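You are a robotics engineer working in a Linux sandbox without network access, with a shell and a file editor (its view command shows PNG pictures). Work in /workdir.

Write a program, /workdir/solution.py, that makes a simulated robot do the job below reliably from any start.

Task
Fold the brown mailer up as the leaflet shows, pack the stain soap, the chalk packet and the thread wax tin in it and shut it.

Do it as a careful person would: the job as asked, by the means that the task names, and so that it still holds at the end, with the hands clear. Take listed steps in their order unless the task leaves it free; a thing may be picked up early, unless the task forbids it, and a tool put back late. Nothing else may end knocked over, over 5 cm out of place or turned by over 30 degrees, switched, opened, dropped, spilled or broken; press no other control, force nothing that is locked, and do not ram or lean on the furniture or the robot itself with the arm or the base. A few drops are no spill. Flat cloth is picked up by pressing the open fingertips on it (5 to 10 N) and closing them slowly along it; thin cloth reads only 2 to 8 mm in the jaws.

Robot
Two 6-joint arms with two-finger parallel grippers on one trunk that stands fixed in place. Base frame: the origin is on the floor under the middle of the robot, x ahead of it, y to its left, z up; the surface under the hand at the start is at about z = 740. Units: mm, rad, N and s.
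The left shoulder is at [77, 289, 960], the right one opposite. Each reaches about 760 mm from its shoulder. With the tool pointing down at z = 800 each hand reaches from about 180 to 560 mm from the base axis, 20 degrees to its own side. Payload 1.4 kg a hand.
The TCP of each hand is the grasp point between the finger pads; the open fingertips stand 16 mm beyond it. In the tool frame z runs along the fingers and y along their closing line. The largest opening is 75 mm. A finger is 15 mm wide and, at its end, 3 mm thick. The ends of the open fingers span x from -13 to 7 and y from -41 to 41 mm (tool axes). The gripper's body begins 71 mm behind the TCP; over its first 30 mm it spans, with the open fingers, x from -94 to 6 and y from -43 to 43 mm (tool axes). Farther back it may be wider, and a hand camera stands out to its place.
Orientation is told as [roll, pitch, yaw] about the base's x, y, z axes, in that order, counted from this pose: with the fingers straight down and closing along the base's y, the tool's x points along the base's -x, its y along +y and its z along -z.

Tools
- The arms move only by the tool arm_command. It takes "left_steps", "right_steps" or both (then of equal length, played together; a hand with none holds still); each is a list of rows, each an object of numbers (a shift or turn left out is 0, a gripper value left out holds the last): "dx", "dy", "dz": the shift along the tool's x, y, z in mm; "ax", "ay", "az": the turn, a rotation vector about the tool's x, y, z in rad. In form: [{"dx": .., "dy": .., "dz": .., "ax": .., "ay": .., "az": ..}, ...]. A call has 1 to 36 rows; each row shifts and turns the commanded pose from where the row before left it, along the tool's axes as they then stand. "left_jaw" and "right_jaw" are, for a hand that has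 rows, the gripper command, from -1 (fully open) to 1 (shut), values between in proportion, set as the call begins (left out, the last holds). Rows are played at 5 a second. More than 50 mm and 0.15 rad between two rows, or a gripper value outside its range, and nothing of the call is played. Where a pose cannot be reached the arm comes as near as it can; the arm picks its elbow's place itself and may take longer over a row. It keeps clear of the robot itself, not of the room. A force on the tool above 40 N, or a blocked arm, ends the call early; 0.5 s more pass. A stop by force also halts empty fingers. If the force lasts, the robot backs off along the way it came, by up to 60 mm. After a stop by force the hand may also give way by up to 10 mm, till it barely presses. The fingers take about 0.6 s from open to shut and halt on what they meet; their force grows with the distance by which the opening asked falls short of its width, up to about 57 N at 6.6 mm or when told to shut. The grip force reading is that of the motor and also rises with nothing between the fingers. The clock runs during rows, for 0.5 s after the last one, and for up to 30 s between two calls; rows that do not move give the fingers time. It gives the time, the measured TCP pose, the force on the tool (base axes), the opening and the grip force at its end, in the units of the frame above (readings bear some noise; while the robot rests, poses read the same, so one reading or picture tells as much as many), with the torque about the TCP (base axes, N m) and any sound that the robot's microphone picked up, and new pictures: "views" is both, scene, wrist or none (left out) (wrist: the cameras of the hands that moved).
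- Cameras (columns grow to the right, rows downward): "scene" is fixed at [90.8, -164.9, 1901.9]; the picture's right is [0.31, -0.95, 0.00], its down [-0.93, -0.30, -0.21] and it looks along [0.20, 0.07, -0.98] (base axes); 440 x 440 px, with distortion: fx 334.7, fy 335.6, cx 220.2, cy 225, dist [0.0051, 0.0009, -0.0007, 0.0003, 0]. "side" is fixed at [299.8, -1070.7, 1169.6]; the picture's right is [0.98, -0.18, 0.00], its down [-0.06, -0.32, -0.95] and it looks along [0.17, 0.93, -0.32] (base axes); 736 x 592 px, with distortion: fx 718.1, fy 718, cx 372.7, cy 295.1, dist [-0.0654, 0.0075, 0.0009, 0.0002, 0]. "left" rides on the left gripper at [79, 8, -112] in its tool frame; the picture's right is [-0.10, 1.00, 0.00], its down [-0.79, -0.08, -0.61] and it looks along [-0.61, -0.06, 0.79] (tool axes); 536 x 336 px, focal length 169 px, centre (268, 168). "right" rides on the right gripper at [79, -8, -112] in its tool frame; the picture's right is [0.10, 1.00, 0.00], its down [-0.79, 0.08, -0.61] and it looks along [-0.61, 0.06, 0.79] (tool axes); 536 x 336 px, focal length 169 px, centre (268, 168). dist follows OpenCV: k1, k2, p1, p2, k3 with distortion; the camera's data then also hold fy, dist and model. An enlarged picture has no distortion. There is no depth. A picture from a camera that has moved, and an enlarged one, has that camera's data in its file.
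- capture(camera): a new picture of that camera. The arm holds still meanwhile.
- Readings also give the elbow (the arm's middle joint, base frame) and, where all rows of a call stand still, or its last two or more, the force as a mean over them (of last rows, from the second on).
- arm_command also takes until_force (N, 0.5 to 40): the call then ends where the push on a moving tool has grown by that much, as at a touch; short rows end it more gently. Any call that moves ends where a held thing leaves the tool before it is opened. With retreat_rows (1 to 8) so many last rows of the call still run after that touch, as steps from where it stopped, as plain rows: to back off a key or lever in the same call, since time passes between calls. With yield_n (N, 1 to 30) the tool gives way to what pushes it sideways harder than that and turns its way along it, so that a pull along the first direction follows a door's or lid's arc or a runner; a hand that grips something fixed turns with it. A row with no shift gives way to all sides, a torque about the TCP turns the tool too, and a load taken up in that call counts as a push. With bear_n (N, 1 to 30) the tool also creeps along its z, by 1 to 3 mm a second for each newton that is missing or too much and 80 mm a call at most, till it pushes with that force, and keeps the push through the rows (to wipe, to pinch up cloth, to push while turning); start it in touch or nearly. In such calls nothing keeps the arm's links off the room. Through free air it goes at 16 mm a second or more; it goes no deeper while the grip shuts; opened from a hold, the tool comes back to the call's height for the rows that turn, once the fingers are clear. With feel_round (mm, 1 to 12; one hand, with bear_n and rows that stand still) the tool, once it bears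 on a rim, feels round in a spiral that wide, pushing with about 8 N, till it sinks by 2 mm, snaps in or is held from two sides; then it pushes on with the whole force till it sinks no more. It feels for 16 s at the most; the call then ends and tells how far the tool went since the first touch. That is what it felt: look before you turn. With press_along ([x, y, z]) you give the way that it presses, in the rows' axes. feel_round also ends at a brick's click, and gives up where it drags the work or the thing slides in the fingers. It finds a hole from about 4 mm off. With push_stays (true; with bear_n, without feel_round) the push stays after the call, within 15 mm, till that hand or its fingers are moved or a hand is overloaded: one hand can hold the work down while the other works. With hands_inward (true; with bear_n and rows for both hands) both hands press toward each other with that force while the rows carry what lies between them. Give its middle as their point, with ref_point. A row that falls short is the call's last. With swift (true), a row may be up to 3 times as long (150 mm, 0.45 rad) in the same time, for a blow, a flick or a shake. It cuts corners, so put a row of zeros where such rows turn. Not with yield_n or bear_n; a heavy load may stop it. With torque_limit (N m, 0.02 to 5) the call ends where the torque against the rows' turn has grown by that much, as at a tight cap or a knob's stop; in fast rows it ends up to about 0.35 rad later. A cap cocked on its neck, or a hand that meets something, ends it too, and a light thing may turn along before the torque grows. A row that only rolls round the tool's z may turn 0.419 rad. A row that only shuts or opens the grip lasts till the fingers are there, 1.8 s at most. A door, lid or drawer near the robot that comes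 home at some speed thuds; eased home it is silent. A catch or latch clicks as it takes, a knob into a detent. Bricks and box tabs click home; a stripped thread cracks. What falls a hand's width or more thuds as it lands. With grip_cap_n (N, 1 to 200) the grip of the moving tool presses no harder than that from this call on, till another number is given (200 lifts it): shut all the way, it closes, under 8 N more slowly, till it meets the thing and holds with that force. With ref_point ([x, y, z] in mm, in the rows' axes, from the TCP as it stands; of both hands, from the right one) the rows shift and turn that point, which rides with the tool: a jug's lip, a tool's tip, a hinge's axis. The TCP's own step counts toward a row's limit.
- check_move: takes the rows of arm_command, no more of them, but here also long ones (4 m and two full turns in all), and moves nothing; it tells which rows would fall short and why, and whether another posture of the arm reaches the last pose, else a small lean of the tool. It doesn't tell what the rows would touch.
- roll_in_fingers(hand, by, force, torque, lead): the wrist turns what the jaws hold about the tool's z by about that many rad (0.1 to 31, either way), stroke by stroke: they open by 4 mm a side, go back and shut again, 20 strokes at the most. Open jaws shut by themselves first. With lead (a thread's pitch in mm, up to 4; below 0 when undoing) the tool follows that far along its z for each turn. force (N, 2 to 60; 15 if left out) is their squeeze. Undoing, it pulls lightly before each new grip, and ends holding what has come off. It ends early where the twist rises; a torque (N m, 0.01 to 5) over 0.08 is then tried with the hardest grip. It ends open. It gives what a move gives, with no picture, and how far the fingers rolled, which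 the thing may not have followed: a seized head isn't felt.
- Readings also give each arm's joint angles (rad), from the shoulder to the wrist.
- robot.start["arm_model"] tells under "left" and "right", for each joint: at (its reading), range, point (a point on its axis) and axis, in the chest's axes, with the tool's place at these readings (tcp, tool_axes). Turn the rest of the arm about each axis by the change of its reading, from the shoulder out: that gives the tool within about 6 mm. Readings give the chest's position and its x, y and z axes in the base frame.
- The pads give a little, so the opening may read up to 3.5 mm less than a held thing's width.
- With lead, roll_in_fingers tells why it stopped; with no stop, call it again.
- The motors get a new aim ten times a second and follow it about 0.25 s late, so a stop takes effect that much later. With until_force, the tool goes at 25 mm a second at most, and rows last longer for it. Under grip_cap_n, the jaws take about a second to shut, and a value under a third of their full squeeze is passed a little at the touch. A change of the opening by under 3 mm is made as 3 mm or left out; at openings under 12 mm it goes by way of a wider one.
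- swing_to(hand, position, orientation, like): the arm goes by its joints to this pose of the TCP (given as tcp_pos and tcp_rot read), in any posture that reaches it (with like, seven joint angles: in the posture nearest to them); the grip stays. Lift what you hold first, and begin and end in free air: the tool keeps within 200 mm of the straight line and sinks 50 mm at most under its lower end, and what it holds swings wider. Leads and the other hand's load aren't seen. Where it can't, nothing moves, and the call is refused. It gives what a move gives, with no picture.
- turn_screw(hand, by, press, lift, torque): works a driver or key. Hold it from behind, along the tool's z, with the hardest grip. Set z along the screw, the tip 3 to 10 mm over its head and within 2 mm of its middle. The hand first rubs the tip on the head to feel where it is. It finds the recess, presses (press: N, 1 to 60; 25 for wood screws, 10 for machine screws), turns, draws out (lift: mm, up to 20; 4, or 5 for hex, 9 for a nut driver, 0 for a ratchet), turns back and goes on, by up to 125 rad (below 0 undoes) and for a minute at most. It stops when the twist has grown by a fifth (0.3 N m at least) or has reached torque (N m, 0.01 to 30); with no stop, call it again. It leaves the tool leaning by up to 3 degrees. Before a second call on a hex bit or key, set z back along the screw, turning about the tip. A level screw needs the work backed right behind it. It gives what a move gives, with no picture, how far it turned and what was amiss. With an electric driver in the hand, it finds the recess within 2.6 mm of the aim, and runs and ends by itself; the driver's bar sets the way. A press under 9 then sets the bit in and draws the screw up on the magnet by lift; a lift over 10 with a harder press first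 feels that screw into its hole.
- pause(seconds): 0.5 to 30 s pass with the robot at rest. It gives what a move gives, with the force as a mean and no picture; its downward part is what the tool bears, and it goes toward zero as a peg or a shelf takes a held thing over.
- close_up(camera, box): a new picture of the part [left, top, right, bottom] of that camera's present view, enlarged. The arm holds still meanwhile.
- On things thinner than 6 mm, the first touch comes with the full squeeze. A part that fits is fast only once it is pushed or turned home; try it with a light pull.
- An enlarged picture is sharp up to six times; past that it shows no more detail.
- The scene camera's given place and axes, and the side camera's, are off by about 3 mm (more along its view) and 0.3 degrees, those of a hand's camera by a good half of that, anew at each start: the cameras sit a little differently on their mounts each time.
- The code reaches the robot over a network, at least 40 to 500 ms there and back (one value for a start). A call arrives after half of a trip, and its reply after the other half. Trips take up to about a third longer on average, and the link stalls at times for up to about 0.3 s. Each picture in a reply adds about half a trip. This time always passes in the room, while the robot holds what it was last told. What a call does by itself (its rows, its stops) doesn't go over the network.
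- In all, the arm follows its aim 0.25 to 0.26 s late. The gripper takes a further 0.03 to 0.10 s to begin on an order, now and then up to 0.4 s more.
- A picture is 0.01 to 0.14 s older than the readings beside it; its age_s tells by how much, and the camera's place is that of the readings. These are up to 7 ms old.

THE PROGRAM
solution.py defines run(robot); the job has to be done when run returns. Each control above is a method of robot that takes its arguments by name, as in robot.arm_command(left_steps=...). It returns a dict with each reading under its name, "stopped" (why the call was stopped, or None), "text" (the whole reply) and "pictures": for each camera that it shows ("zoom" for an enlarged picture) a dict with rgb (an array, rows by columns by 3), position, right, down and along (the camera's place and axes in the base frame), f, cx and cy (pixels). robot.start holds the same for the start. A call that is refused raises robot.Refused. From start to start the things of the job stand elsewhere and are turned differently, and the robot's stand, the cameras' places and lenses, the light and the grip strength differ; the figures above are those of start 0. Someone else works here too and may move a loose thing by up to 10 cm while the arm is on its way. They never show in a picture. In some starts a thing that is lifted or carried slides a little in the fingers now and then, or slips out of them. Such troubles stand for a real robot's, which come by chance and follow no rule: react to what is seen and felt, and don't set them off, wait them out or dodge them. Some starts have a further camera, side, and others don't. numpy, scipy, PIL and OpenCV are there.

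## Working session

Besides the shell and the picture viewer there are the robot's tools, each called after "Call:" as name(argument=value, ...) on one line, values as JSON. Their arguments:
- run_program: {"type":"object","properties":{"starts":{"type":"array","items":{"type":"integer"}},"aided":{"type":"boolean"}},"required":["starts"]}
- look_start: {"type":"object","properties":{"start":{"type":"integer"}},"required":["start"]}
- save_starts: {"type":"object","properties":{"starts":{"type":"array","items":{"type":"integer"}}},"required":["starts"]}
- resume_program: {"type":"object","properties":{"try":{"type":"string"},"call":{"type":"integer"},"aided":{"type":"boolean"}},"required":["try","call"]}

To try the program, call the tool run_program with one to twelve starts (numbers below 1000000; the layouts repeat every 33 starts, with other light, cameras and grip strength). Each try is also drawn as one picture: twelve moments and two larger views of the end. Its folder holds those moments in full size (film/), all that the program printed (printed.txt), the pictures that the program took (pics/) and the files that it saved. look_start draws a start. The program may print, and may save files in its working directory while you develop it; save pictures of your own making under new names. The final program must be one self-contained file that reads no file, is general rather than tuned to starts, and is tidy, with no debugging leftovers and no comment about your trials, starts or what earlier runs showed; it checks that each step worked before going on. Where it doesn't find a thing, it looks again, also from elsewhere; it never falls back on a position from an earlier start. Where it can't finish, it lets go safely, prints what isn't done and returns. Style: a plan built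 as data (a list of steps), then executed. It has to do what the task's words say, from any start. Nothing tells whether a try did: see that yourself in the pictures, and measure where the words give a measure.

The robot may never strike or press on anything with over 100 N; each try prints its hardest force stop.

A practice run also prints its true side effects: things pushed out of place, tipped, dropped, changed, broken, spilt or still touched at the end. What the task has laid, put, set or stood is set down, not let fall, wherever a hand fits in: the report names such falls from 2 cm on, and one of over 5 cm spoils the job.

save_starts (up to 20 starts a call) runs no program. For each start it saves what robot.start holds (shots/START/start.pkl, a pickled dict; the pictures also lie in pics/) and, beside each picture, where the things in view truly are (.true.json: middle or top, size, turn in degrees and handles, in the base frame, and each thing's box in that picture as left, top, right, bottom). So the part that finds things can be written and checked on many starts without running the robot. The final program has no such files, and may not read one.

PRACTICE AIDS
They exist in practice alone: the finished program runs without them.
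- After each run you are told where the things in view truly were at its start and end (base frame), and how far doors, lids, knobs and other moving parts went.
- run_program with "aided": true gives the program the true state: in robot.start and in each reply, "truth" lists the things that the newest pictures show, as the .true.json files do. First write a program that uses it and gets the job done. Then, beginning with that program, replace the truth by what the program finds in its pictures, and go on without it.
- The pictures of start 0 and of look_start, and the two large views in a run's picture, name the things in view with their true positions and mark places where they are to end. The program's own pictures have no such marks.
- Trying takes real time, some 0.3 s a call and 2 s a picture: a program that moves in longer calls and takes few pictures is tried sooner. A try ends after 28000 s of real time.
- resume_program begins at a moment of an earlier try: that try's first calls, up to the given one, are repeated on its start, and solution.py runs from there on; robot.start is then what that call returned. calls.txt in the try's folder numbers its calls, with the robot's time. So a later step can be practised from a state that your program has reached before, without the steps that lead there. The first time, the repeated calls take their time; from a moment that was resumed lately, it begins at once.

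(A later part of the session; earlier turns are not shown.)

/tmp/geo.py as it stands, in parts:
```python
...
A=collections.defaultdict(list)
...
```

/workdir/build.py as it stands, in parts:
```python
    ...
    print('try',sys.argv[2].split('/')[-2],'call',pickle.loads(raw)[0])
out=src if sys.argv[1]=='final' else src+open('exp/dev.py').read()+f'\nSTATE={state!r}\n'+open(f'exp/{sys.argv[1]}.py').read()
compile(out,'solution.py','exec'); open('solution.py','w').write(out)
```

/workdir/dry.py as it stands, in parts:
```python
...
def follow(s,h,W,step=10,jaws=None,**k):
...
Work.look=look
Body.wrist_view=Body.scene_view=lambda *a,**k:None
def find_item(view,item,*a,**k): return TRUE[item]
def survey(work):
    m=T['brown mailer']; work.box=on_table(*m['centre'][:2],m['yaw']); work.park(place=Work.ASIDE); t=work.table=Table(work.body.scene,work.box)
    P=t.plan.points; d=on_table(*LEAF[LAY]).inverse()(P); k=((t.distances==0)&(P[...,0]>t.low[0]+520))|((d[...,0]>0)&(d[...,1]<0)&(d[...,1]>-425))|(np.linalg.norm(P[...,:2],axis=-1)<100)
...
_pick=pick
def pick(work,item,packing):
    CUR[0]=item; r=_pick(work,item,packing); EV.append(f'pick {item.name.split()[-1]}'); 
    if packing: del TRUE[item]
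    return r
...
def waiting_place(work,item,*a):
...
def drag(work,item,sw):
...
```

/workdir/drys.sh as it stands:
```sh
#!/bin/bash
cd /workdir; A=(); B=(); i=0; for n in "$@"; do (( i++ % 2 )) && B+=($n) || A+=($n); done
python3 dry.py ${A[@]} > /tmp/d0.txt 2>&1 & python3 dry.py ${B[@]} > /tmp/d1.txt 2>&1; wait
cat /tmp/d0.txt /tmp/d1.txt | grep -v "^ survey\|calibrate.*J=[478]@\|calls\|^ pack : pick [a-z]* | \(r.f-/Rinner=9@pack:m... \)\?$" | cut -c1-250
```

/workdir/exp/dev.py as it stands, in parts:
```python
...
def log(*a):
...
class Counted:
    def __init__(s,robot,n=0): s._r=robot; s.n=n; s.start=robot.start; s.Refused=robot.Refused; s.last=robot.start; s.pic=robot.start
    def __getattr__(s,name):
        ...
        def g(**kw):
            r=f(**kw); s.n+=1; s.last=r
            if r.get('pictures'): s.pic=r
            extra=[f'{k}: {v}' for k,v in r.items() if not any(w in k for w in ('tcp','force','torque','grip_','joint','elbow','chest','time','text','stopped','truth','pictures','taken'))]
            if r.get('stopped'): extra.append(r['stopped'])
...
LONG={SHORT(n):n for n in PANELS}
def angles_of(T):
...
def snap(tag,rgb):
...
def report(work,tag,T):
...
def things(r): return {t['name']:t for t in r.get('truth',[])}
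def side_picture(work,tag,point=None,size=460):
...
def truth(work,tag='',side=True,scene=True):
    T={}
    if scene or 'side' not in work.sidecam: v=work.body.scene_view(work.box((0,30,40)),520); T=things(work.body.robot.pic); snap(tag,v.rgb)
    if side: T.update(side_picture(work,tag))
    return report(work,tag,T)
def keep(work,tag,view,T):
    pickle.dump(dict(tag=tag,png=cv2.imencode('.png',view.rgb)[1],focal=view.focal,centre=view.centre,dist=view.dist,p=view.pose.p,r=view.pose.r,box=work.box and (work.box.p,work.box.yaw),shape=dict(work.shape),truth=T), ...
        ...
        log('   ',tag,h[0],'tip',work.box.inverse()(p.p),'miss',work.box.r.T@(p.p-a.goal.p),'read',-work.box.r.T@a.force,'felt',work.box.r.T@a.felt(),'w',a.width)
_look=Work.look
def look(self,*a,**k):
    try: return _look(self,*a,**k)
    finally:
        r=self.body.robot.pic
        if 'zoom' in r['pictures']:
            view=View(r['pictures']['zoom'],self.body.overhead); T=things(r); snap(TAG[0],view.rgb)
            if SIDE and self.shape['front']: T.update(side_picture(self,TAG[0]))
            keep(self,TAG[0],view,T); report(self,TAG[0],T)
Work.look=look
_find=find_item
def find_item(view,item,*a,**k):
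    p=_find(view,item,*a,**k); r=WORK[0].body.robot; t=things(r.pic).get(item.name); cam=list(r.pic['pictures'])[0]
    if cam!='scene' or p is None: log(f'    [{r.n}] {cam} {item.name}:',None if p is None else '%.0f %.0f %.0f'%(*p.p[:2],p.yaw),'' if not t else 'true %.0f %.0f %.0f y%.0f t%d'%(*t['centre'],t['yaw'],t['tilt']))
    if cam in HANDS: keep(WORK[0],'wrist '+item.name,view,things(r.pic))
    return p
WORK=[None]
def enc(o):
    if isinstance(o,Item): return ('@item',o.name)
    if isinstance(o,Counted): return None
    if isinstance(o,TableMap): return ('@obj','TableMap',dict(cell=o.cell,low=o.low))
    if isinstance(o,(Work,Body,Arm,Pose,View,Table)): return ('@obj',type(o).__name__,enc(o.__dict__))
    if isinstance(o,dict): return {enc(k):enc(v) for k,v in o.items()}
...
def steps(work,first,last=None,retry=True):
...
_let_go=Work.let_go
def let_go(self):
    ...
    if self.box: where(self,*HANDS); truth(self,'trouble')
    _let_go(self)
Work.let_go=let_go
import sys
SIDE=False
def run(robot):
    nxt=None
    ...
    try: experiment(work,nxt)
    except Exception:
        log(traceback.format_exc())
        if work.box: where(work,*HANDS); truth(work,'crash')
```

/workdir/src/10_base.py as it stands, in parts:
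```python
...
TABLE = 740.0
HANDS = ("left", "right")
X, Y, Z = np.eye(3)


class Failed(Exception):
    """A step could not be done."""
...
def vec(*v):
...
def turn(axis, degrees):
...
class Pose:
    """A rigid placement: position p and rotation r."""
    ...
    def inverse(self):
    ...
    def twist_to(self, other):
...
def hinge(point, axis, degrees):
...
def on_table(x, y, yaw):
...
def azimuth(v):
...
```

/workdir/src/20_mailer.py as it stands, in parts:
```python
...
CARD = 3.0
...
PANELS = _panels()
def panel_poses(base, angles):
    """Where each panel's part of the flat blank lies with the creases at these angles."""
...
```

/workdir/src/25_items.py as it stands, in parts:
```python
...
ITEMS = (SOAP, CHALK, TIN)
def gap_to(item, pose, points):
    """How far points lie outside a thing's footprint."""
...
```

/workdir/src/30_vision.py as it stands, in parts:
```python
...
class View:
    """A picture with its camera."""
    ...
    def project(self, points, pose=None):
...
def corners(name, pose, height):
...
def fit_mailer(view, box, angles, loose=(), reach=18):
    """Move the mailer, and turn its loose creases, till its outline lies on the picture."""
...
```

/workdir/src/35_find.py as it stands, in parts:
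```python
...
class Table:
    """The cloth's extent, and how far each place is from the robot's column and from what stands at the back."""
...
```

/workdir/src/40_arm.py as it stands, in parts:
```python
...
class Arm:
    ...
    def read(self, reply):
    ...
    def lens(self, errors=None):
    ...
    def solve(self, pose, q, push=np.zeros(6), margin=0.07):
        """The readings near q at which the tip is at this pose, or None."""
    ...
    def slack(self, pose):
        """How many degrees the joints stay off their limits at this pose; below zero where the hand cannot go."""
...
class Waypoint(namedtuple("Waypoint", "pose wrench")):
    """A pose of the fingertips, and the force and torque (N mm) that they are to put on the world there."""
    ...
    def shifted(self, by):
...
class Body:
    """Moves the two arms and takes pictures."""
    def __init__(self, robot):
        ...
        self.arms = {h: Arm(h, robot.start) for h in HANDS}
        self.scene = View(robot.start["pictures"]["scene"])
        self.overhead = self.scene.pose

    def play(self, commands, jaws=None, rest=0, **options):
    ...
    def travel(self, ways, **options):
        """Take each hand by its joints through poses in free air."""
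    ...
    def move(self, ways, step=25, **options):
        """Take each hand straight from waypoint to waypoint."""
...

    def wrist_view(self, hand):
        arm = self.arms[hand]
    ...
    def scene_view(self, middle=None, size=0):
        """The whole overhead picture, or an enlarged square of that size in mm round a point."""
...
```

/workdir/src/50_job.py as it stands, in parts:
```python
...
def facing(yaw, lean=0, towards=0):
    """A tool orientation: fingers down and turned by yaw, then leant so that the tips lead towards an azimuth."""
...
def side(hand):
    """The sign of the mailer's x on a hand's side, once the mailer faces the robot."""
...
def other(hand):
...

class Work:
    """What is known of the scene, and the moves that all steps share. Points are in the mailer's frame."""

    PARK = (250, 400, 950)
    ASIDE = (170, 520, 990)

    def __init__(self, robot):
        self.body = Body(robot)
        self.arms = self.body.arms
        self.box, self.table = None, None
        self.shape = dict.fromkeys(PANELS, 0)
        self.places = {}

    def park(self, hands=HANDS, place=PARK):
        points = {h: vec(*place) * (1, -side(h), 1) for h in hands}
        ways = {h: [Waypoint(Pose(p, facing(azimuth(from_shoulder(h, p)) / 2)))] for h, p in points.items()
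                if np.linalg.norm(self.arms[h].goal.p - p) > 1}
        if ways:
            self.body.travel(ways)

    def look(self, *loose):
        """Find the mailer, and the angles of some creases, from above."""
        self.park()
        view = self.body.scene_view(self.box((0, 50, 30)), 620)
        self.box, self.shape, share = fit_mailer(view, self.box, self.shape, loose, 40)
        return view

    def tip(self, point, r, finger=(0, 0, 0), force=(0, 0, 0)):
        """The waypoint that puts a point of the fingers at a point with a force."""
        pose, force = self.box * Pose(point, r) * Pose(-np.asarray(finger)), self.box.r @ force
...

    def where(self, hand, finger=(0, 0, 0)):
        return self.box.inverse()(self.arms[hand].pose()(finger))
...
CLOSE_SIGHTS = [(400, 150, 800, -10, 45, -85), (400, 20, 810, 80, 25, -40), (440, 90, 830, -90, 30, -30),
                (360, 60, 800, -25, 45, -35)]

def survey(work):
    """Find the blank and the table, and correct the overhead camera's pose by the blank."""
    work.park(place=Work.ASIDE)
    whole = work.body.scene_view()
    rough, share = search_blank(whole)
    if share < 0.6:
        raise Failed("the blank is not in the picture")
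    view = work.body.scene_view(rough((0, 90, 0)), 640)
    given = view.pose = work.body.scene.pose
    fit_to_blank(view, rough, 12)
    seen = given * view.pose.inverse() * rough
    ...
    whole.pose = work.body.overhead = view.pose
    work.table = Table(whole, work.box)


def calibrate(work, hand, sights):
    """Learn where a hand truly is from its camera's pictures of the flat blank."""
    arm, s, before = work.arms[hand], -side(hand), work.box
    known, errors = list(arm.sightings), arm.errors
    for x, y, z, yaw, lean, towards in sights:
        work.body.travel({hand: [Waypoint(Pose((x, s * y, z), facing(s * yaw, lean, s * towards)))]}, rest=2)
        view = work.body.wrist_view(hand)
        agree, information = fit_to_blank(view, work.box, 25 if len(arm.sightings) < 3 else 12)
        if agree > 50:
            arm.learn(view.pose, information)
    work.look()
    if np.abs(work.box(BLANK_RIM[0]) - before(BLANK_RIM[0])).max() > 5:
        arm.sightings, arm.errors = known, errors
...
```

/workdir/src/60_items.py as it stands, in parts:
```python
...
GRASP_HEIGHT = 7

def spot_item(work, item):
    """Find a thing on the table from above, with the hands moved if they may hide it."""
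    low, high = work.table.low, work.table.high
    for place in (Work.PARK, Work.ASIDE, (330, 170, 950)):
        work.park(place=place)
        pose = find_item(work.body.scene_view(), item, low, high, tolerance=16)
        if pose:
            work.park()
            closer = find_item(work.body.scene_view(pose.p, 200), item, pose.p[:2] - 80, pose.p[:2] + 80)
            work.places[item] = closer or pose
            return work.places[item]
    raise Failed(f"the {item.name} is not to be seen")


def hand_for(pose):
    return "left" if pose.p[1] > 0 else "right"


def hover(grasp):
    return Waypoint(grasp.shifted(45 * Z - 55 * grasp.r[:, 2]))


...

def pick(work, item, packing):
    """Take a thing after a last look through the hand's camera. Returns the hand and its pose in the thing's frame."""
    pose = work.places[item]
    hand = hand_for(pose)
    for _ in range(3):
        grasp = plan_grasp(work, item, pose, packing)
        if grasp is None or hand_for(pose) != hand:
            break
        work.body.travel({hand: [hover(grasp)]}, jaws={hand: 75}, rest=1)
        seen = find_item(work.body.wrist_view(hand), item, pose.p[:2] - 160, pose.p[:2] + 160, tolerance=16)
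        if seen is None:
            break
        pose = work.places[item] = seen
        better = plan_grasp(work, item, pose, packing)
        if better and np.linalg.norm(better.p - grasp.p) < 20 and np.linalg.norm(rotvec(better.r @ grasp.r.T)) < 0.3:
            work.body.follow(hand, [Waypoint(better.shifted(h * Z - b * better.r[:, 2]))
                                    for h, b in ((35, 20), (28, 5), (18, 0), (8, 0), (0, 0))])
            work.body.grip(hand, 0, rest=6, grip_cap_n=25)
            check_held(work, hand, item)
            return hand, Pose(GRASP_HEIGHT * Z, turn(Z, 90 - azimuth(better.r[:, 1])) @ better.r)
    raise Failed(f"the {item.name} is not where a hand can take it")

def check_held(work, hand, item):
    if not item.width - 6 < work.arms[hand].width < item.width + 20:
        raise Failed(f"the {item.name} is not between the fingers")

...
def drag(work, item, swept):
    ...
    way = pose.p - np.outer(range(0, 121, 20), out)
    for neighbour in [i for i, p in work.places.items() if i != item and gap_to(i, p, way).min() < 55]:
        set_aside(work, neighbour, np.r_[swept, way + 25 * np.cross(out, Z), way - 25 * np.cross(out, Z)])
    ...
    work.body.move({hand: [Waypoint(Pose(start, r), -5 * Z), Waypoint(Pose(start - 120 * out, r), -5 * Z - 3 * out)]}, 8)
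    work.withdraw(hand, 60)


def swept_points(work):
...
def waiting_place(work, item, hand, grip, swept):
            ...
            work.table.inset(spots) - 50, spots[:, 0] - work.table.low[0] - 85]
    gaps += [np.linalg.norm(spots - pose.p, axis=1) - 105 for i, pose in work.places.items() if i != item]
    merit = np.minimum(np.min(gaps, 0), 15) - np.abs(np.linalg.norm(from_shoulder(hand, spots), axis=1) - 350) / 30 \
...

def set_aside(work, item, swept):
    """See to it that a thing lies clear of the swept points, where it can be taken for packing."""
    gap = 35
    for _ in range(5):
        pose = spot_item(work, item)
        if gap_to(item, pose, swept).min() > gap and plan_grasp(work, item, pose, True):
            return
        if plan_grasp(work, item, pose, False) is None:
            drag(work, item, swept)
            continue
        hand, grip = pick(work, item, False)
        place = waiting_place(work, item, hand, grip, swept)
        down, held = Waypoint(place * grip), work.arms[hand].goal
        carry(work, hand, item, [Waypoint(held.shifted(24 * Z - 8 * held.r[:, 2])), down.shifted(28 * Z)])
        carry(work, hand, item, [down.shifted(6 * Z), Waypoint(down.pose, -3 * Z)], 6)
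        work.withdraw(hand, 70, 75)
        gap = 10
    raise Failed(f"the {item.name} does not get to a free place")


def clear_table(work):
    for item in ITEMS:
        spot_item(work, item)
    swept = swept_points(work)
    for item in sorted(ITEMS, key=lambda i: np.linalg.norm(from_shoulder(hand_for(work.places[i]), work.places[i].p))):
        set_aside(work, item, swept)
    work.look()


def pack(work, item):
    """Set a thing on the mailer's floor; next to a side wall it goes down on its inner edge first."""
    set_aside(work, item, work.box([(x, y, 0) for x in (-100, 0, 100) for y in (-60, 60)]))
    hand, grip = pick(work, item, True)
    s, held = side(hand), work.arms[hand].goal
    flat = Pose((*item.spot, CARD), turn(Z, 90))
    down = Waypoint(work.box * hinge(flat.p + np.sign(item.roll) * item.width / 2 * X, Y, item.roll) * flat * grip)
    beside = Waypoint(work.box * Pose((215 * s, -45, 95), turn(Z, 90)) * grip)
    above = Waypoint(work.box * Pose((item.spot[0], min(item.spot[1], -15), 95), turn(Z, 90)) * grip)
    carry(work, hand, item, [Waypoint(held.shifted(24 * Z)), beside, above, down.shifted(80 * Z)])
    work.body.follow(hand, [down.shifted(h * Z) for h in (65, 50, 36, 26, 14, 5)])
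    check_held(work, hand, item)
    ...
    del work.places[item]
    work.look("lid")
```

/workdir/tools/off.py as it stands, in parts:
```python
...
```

View /workdir/v/b.png

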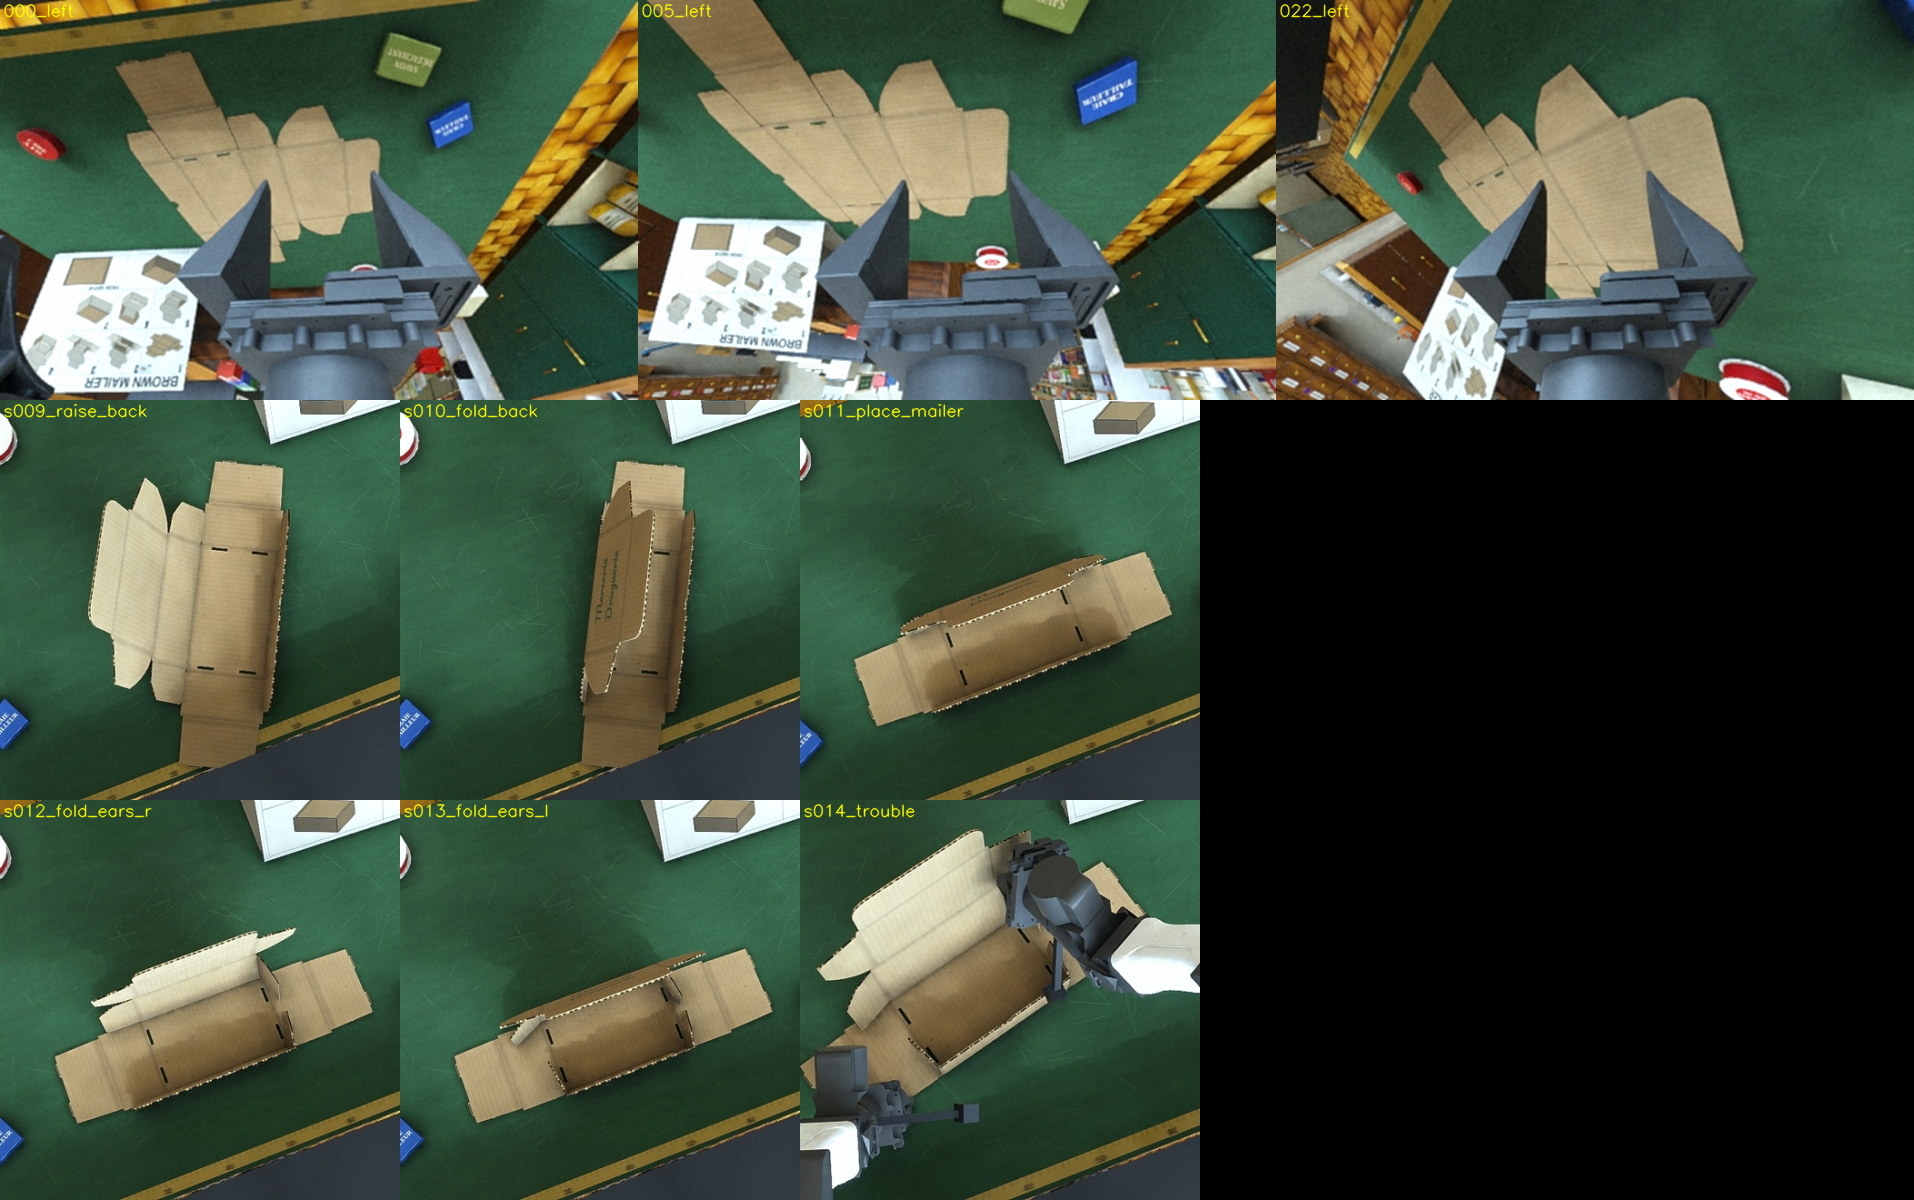

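```bash
cd /workdir && cat > tools/watch.py <<'E'
exec(open('/workdir/tools/off.py').read())
print([tuple(np.round(start(n)['pictures']['scene']['position'])) for n in range(20)])
class F: start=start(14)
w=Work(F()); a=w.arms['right']; box=on_table(390,0,-90)
pts=box([(249,58,0),(249,-58,0),(100,-62,69),(-100,-62,69),(152,70,130),(-152,70,130),(87,90,250),(-87,90,250),(87,20,240),(157,-62,50),(157,62,50)])
res=[]
for x,y,z,lean,az,yw in product((220,260,300),(-180,-220,-260,-300),(980,1020,1060,1100),(20,30,40,50),(40,55,70),(0,)):
    p=Pose((x,y,z),facing(az+yw,lean,az)); 
    d=(p*a.mount).inverse()(pts); uv=d[:,:2]/d[:,2:]*169+(268,168)
    m=min(uv[:,1].min(),160-uv[:,1].max())
    if m>-5:
        s=a.slack(p)
        if s>7: res.append((m,s,x,y,z,lean,az,uv.min(0),uv.max(0),box.inverse()((p*a.mount).p)))
for r in sorted(res,key=lambda r:-r[0])[:25]: print(*[np.round(v) for v in r])
E
python3 tools/watch.py
```

```text
[(np.float64(91.0), np.float64(-165.0), np.float64(1902.0)), (np.float64(85.0), np.float64(58.0), np.float64(1901.0)), (np.float64(218.0), np.float64(-362.0), np.float64(1886.0)), (np.float64(752.0), np.float64(-271.0), np.float64(1820.0)), (np.float64(100.0), np.float64(164.0), np.float64(1864.0)), (np.float64(-64.0), np.float64(-71.0), np.float64(2190.0)), (np.float64(216.0), np.float64(106.0), np.float64(1865.0)), (np.float64(88.0), np.float64(-254.0), np.float64(2196.0)), (np.float64(160.0), np.float64(-156.0), np.float64(1922.0)), (np.float64(731.0), np.float64(-63.0), np.float64(1913.0)), (np.float64(710.0), np.float64(-146.0), np.float64(2237.0)), (np.float64(358.0), np.float64(-6.0), np.float64(1970.0)), (np.float64(92.0), np.float64(-47.0), np.float64(1867.0)), (np.float64(521.0), np.float64(106.0), np.float64(1934.0)), (np.float64(126.0),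 np.float64(64.0), np.float64(1916.0)), (np.float64(714.0), np.float64(-172.0), np.float64(1882.0)), (np.float64(580.0), np.float64(-82.0), np.float64(1866.0)), (np.float64(628.0), np.float64(240.0), np.float64(1960.0)), (np.float64(144.0), np.float64(-81.0), np.float64(1890.0)), (np.float64(129.0), np.float64(-236.0), np.float64(1913.0))]
```

```bash
cd /workdir && sed -i 's/^print(\[tuple.*//; s/if m>-5:/if m>-60:/; s/(980,1020,1060,1100),(20,30,40,50),(40,55,70),(0,)/(940,980,1020,1060,1100),(10,20,30,40,50),(25,40,55,70),(0,)/' tools/watch.py && python3 tools/watch.py
```

```text
-5.0 14.0 220 -300 1020 50 25 [249.  -5.] [388. 165.] [ 369. -301.  302.]
-10.0 20.0 220 -220 1060 40 25 [219.  -9.] [360. 170.] [ 286. -296.  367.]
-11.0 9.0 220 -260 1100 40 25 [236. -11.] [368. 160.] [ 326. -296.  407.]
-12.0 10.0 220 -260 1060 40 40 [211.  -5.] [332. 172.] [ 357. -274.  367.]
-12.0 16.0 220 -260 1060 40 25 [235.   5.] [369. 172.] [ 326. -296.  367.]
-12.0 17.0 260 -300 1060 40 25 [256.  -3.] [393. 172.] [ 366. -256.  367.]
-12.0 12.0 260 -300 980 50 55 [203. -10.] [319. 172.] [ 425. -209.  262.]
-13.0 9.0 260 -300 1060 40 40 [235.  -4.] [350. 173.] [ 397. -234.  367.]
-13.0 22.0 220 -260 980 50 40 [201.  -6.] [337. 173.] [ 361. -279.  262.]
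-14.0 9.0 220 -300 1060 40 25 [250.  17.] [377. 174.] [ 366. -296.  367.]
-14.0 9.0 220 -300 980 50 40 [220.  13.] [343. 174.] [ 401. -279.  262.]
-14.0 9.0 300 -260 1100 30 25 [249. -11.] [387. 174.] [ 322. -207.  431.]
-15.0 25.0 260 -300 980 50 40 [230.  -5.] [357. 175.] [ 401. -239.  262.]
-15.0 24.0 220 -220 980 50 25 [211. -10.] [369. 175.] [ 289. -301.  262.]
-15.0 8.0 260 -220 1100 30 25 [228.  -1.] [363. 175.] [ 282. -247.  431.]
-16.0 10.0 260 -180 1100 30 25 [212. -16.] [354. 172.] [ 242. -247.  431.]
-16.0 23.0 220 -260 980 50 25 [230.   5.] [378. 176.] [ 329. -301.  262.]
-17.0 21.0 220 -300 980 50 25 [247.  18.] [387. 177.] [ 369. -301.  262.]
-17.0 35.0 260 -300 980 50 25 [255.  -3.] [405. 177.] [ 369. -261.  262.]
-18.0 22.0 260 -260 1060 40 25 [240. -18.] [384. 170.] [ 326. -256.  367.]
-19.0 27.0 220 -260 1020 50 25 [232. -19.] [379. 163.] [ 329. -301.  302.]
-20.0 10.0 260 -300 1100 40 25 [258. -20.] [391. 160.] [ 366. -256.  407.]
-20.0 33.0 260 -260 980 50 25 [236. -20.] [397. 176.] [ 329. -261.  262.]
-21.0 29.0 220 -180 1020 40 25 [198.  -6.] [350. 181.] [ 246. -296.  327.]
-21.0 15.0 260 -260 1020 40 55 [193. -19.] [312. 181.] [ 381. -206.  327.]
```

```bash
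cd /workdir && python3 - <<'E'
s=open('src/40_arm.py').read()
a=s.index("    def wrist_view(self")
s=s[:a]+'''    def view(self, camera, points=None):
        """A new picture: the whole of it, or an enlarged part that holds these points."""
        pose = self.overhead if camera == "scene" else self.arms[camera].pose() * self.arms[camera].lens()
        if points is None:
            return View(self.robot.capture(camera=camera)["pictures"][camera], pose)
        whole = self.lenses[camera]
        uv, size = whole.project(points, pose), vec(*whole.rgb.shape[1::-1])
        half = np.clip(np.ptp(uv, axis=0) / 2, size / 12, size / 2)
        middle = np.clip((uv.min(0) + uv.max(0)) / 2, half, size - half)
        box = np.r_[middle - half, middle + half].astype(int).tolist()
        return View(self.robot.close_up(camera=camera, box=box)["pictures"]["zoom"], pose)
'''
s=s.replace('''        self.scene = View(robot.start["pictures"]["scene"])
        self.overhead = self.scene.pose
''','''        self.lenses = {camera: View(robot.start["pictures"][camera]) for camera in CAMERAS}
        self.overhead = self.lenses["scene"].pose
''')
open('src/40_arm.py','w').write(s)
s=open('src/10_base.py').read()
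s=s.replace('HANDS = ("left", "right")\n','HANDS = ("left", "right")\nCAMERAS = ("scene", *HANDS)\n')
s+='''

def cuboid(low, high):
    return np.array(list(product(*zip(low, high))), float)
'''
open('src/10_base.py','w').write(s)

s=open('src/50_job.py').read()
a=s.index("    PARK = (250"); b=s.index("    def tip(self")
s=s[:a]+'''    def __init__(self, robot):
        self.body = Body(robot)
        self.arms = self.body.arms
        self.box, self.table = None, None
        self.shape = dict.fromkeys(PANELS, 0)
        self.places = {}

    def park(self, sight=WATCH, hands=HANDS):
        poses = {h: sight_pose(h, *sight) for h in hands}
        ways = {h: [Waypoint(pose)] for h, pose in poses.items() if np.linalg.norm(self.arms[h].goal.p - pose.p) > 15}
        if ways:
            self.body.travel(ways, jaws=dict.fromkeys(ways, 75), rest=1)

    def look(self, *loose):
        """Find the mailer, and the angles of some creases."""
        self.park()
        poses = panel_poses(self.box, self.shape)
        around = np.concatenate([corners(name, pose, 0) for name, pose in poses.items()])
        around = (around[:, None] + cuboid((-50, -50, 0), (50, 50, 0))).reshape(-1, 3)
        self.views = [self.body.view(camera, around) for camera in CAMERAS[:3 if loose else 1]]
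        self.box, _, share = fit_mailer(self.views[0], self.box, self.shape, (), 40)

'''+s[b:]
s=s.replace('''class Work:''','''def sight_pose(hand, x, y, z, yaw, lean, towards):
    """A pose given for the left hand; the right hand's is the mirror image."""
    s = -side(hand)
    return Pose((x, s * y, z), facing(s * yaw, lean, s * towards))


WATCH = (280, 250, 1040, -45, 35, -45)
ASIDE = (180, 520, 970, 30, 5, 30)


class Work:''')
s=s.replace('''    work.park(place=Work.ASIDE)
    whole = work.body.scene_view()
''','''    work.park(ASIDE)
    whole = work.body.view("scene")
''')
s=s.replace('''    view = work.body.scene_view(rough((0, 90, 0)), 640)
    given = view.pose = work.body.scene.pose
''','''    view = work.body.view("scene", rough(cuboid((-270, -150, 0), (270, 330, 0))))
    given = view.pose = work.body.lenses["scene"].pose
''')
s=s.replace('''    work.table = Table(whole, work.box)
''','''    work.table = Table(whole, work.box)
    found = {item: find_item(whole, item, work.table.low, work.table.high, tolerance=16) for item in ITEMS}
    work.places = {item: pose for item, pose in found.items() if pose}
''')
s=s.replace('''    arm, s, before = work.arms[hand], -side(hand), work.box
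''','''    arm, before = work.arms[hand], work.box
''')
s=s.replace('''    for x, y, z, yaw, lean, towards in sights:
        work.body.travel({hand: [Waypoint(Pose((x, s * y, z), facing(s * yaw, lean, s * towards)))]}, rest=2)
        view = work.body.wrist_view(hand)
''','''    for pose in [sight_pose(hand, *sight) for sight in sights]:
        if arm.solve(pose, arm.zero) is None:
            continue
        work.body.travel({hand: [Waypoint(pose)]}, rest=2)
        view = work.body.view(hand)
''')
s=s.replace("(360, 60, 800, -25, 45, -35)]","(360, 60, 800, -25, 45, -35), WATCH]")
open('src/50_job.py','w').write(s)

s=open('src/60_items.py').read()
a=s.index("def spot_item"); b=s.index("def hand_for")
s=s[:a]+'''def spot_item(work, item):
    """Where a thing lies; if that is not known, look for it with all cameras, and with the hands moved about."""
    for sight, camera in product((WATCH, ASIDE, (330, 330, 980, 0, 15, 0)), CAMERAS):
        if work.places.get(item):
            return work.places[item]
        work.park(sight)
        work.places[item] = find_item(work.body.view(camera), item, work.table.low, work.table.high, tolerance=16)
    raise Failed(f"the {item.name} is not to be seen")


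def glance(work, hand, item, near):
    """Look for a thing near a pose through a hand's camera."""
    work.places[item] = find_item(work.body.view(hand), item, near.p[:2] - 160, near.p[:2] + 160, tolerance=16)
    return work.places[item]


def neighbours(work, item):
    return [(i, pose) for i, pose in work.places.items() if pose and i != item]


'''+s[b:]
s=s.replace("for i, p in work.places.items() if i != item) \\","for i, p in neighbours(work, item)) \\")
s=s.replace("[i for i, p in work.places.items() if i != item and gap_to","[i for i, p in neighbours(work, item) if gap_to")
s=s.replace("for i, pose in work.places.items() if i != item]","for _, pose in neighbours(work, item)]")
a=s.index("def pick("); b=s.index("def check_held")
s=s[:a]+'''def pick(work, item, packing):
    """Take a thing after a last look through the hand's camera.

    Returns the hand and its pose in the thing's frame, or None if the thing does not lie as it was thought to.
    """
    hand, planned = hand_for(work.places[item]), plan_grasp(work, item, work.places[item], packing)
    work.park(hands=[other(hand)])
    work.body.travel({hand: [hover(planned)]}, jaws={hand: 75}, rest=1)
    pose = glance(work, hand, item, planned)
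    grasp = pose and plan_grasp(work, item, pose, packing)
    if not grasp or np.linalg.norm(planned.twist_to(grasp) / np.repeat((25, 0.6), 3)) > 1:
        return None
    work.body.follow(hand, [Waypoint(grasp.shifted(up * Z - back * grasp.r[:, 2]))
                            for up, back in ((35, 20), (28, 5), (18, 0), (8, 0), (0, 0))])
    work.body.grip(hand, 0, rest=6, grip_cap_n=25)
    check_held(work, hand, item)
    return hand, Pose(GRASP_HEIGHT * Z, turn(Z, 90 - azimuth(grasp.r[:, 1])) @ grasp.r)


'''+s[b:]
s=s.replace('''        raise Failed(f"the {item.name} is not between the fingers")''','''        work.places[item] = None
        raise Failed(f"the {item.name} is not between the fingers")''')
s=s.replace('''        work.park()
''','''''')
s=s.replace('''    work.withdraw(hand, 60)
''','''    work.withdraw(hand, 60)
    work.places[item] = None
''')
a=s.index("def set_aside(")
s=s[:a]+'''def set_aside(work, item, swept):
    """See to it that a thing lies clear of the swept points, where it can be taken for packing."""
    gap = 35
    for _ in range(7):
        pose = spot_item(work, item)
        if gap_to(item, pose, swept).min() > gap and plan_grasp(work, item, pose, True):
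            return
        if plan_grasp(work, item, pose, False) is None:
            drag(work, item, swept)
        elif taken := pick(work, item, False):
            hand, grip = taken
            place = waiting_place(work, item, hand, grip, swept)
            down, held = Waypoint(place * grip), work.arms[hand].goal
            carry(work, hand, item, [Waypoint(held.shifted(24 * Z - 8 * held.r[:, 2])), down.shifted(28 * Z)])
            carry(work, hand, item, [down.shifted(6 * Z), Waypoint(down.pose, -3 * Z)], 6)
            work.withdraw(hand, 70, 75)
            glance(work, hand, item, place)
            gap = 10
    raise Failed(f"the {item.name} does not get to a free place")


def clear_table(work):
    places = {item: spot_item(work, item) for item in ITEMS}
    swept = swept_points(work)
    for item in sorted(ITEMS, key=lambda i: np.linalg.norm(from_shoulder(hand_for(places[i]), places[i].p))):
        set_aside(work, item, swept)
    work.look()


def pack(work, item):
    """Set a thing on the mailer's floor; next to a side wall it goes down on its inner edge first."""
    for _ in range(4):
        set_aside(work, item, work.box(cuboid((-100, -60, 0), (100, 60, 0))))
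        if taken := pick(work, item, True):
            break
    else:
        raise Failed(f"the {item.name} is not where a hand can take it")
    hand, grip = taken
    s, held = side(hand), work.arms[hand].goal
    flat = Pose((*item.spot, CARD), turn(Z, 90))
    down = Waypoint(work.box * hinge(flat.p + np.sign(item.roll) * item.width / 2 * X, Y, item.roll) * flat * grip)
    beside = Waypoint(work.box * Pose((215 * s, -45, 95), flat.r) * grip)
    above = Waypoint(work.box * Pose((item.spot[0], min(item.spot[1], -15), 95), flat.r) * grip)
    carry(work, hand, item, [Waypoint(held.shifted(24 * Z)), beside, above, down.shifted(80 * Z)])
    work.body.follow(hand, [down.shifted(h * Z) for h in (65, 50, 36, 26, 14, 5)])
    check_held(work, hand, item)
    work.body.move({hand: [Waypoint(down.pose, -3 * Z)]}, 3, rest=1)
    work.body.move({hand: [down]})
    work.body.grip(hand, work.arms[hand].width + 11, grip_cap_n=200)
    work.body.move({hand: [down.shifted(25 * Z), down.shifted(90 * Z), above, beside]}, 15)
    work.places[item] = None
    work.look("lid")
'''
open('src/60_items.py','w').write(s)

s=open('exp/dev.py').read()
s=s.replace("if not any(w in k for w in (","if not any(w in k for w in ('stops so far',")
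s=s.replace("v=work.body.scene_view(work.box((0,30,40)),520)","v=work.body.view('scene',work.box(cuboid((-230,-120,0),(230,200,0))))")
a=s.index("def keep("); b=s.index("def where(")
s=s[:a]+'''def keep(work,tag,views,T,before=None):
    pickle.dump(dict(tag=tag,views=[dict(png=cv2.imencode('.png',v.rgb)[1],focal=v.focal,centre=v.centre,dist=v.dist,p=v.pose.p,r=v.pose.r) for v in views],before=before,box=work.box and (work.box.p,work.box.yaw),shape=dict(work.shape),truth=T,angles={LONG[k]:v for k,v in angles_of(T).items()}),open(f'look_{work.body.robot.n:04d}.pkl','wb'))
'''+s[b:]
a=s.index("_look=Work.look"); b=s.index("_find=find_item")
s=s[:a]+'''_look=Work.look
def strip(views,h=330): return np.hstack([cv2.resize(v.rgb,(v.rgb.shape[1]*h//v.rgb.shape[0],h),interpolation=cv2.INTER_AREA) for v in views])
def look(self,*loose,**k):
    r=self.body.robot; r.T={}; before=(self.box.p,self.box.yaw,dict(self.shape),loose); self.views=[]
    try: return _look(self,*loose,**k)
    finally:
        if self.views:
            T=r.T; snap(TAG[0],strip(self.views))
            if SIDE and self.shape['front']: T.update(side_picture(self,TAG[0]))
            keep(self,TAG[0],self.views,T,before); A=report(self,TAG[0],T)
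            if FEED: self.shape.update({LONG[k]:v for k,v in A.items() if LONG[k] in loose})
Work.look=look
FEED=False
'''+s[b:]
s=s.replace("if r.get('pictures'): s.pic=r","if r.get('pictures'): s.pic=r; s.T.update(things(r))").replace("s.pic=robot.start","s.pic=robot.start; s.T={}")
s=s.replace("keep(WORK[0],'wrist '+item.name,view,things(r.pic))","keep(WORK[0],'wrist '+item.name,[view],things(r.pic))").replace("if cam!='scene' or p is None: log","log")
s=s.replace("    if isinstance(o,Counted): return None\n","    if isinstance(o,Counted): return None\n    if isinstance(o,list) and o and isinstance(o[0],View): return []\n")
s=s.replace("    _let_go(self)\n","    if STOP: raise SystemExit\n    _let_go(self)\n").replace("SIDE=False\n","SIDE=False; STOP=False\n").replace("    except Exception:\n        log(traceback","    except SystemExit: pass\n    except Exception:\n        log(traceback")
open('exp/dev.py','w').write(s)

s=open('dry.py').read()
s=s.replace("Body.wrist_view=Body.scene_view=","Body.view=").replace("work.park(place=Work.ASIDE)","work.park(ASIDE)").replace("work.body.scene,","work.body.lenses['scene'],")
s=s.replace("def pick(work,item,packing):\n    CUR[0]=item;","def pick(work,item,packing):\n    CUR[0]=item;")
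open('dry.py','w').write(s)
s=open('src/70_fold.py').read()
s=s.replace("    work.look()\n",'    work.look("lid")\n')
open('src/70_fold.py','w').write(s)
E
cat > exp/fed.py <<'E'
FEED=True; STOP=True
def experiment(work,nxt):
    steps(work,nxt)
E
./drys.sh 14 5 7 17
```

```text
==== layout 14
 clear_table : pick soap -> 410,470 | body=25@pick:t66 
 slide_blank : stroke 378,-20,-28 | 
==== layout 7
 clear_table : pick tin -> 395,-395 pick soap -> 395,395 drag packet pick packet -> 515,395 | l.f-/Linner=2@pick:m52 
 slide_blank : stroke 379,-18,-32 | 
==== layout 5
 clear_table : pick soap -> 350,485 pick tin -> 380,-395 pick packet -> 455,425 | J=11@set_aside:m178l3 
 slide_blank : stroke 368,20,-28 | 
 fold_ears right: | J=11@fold_ear:m52r2 leaf=19@fold_ear:m52r 
 fold_ears left: | J=11@fold_ear:m52l2 
 fold_wing right: | J=12@fold_wing:m246r5 
 fold_wing left: | J=12@fold_wing:m246l5 
==== layout 17
 clear_table : pick packet -> 425,530 drag soap | l/soap=-19@drag:m103 
 slide_blank : stroke 474,69,15 stroke 400,-20,-28 | 
```

```bash
cd /workdir && python3 build.py fed
```

```text
(no output)
```

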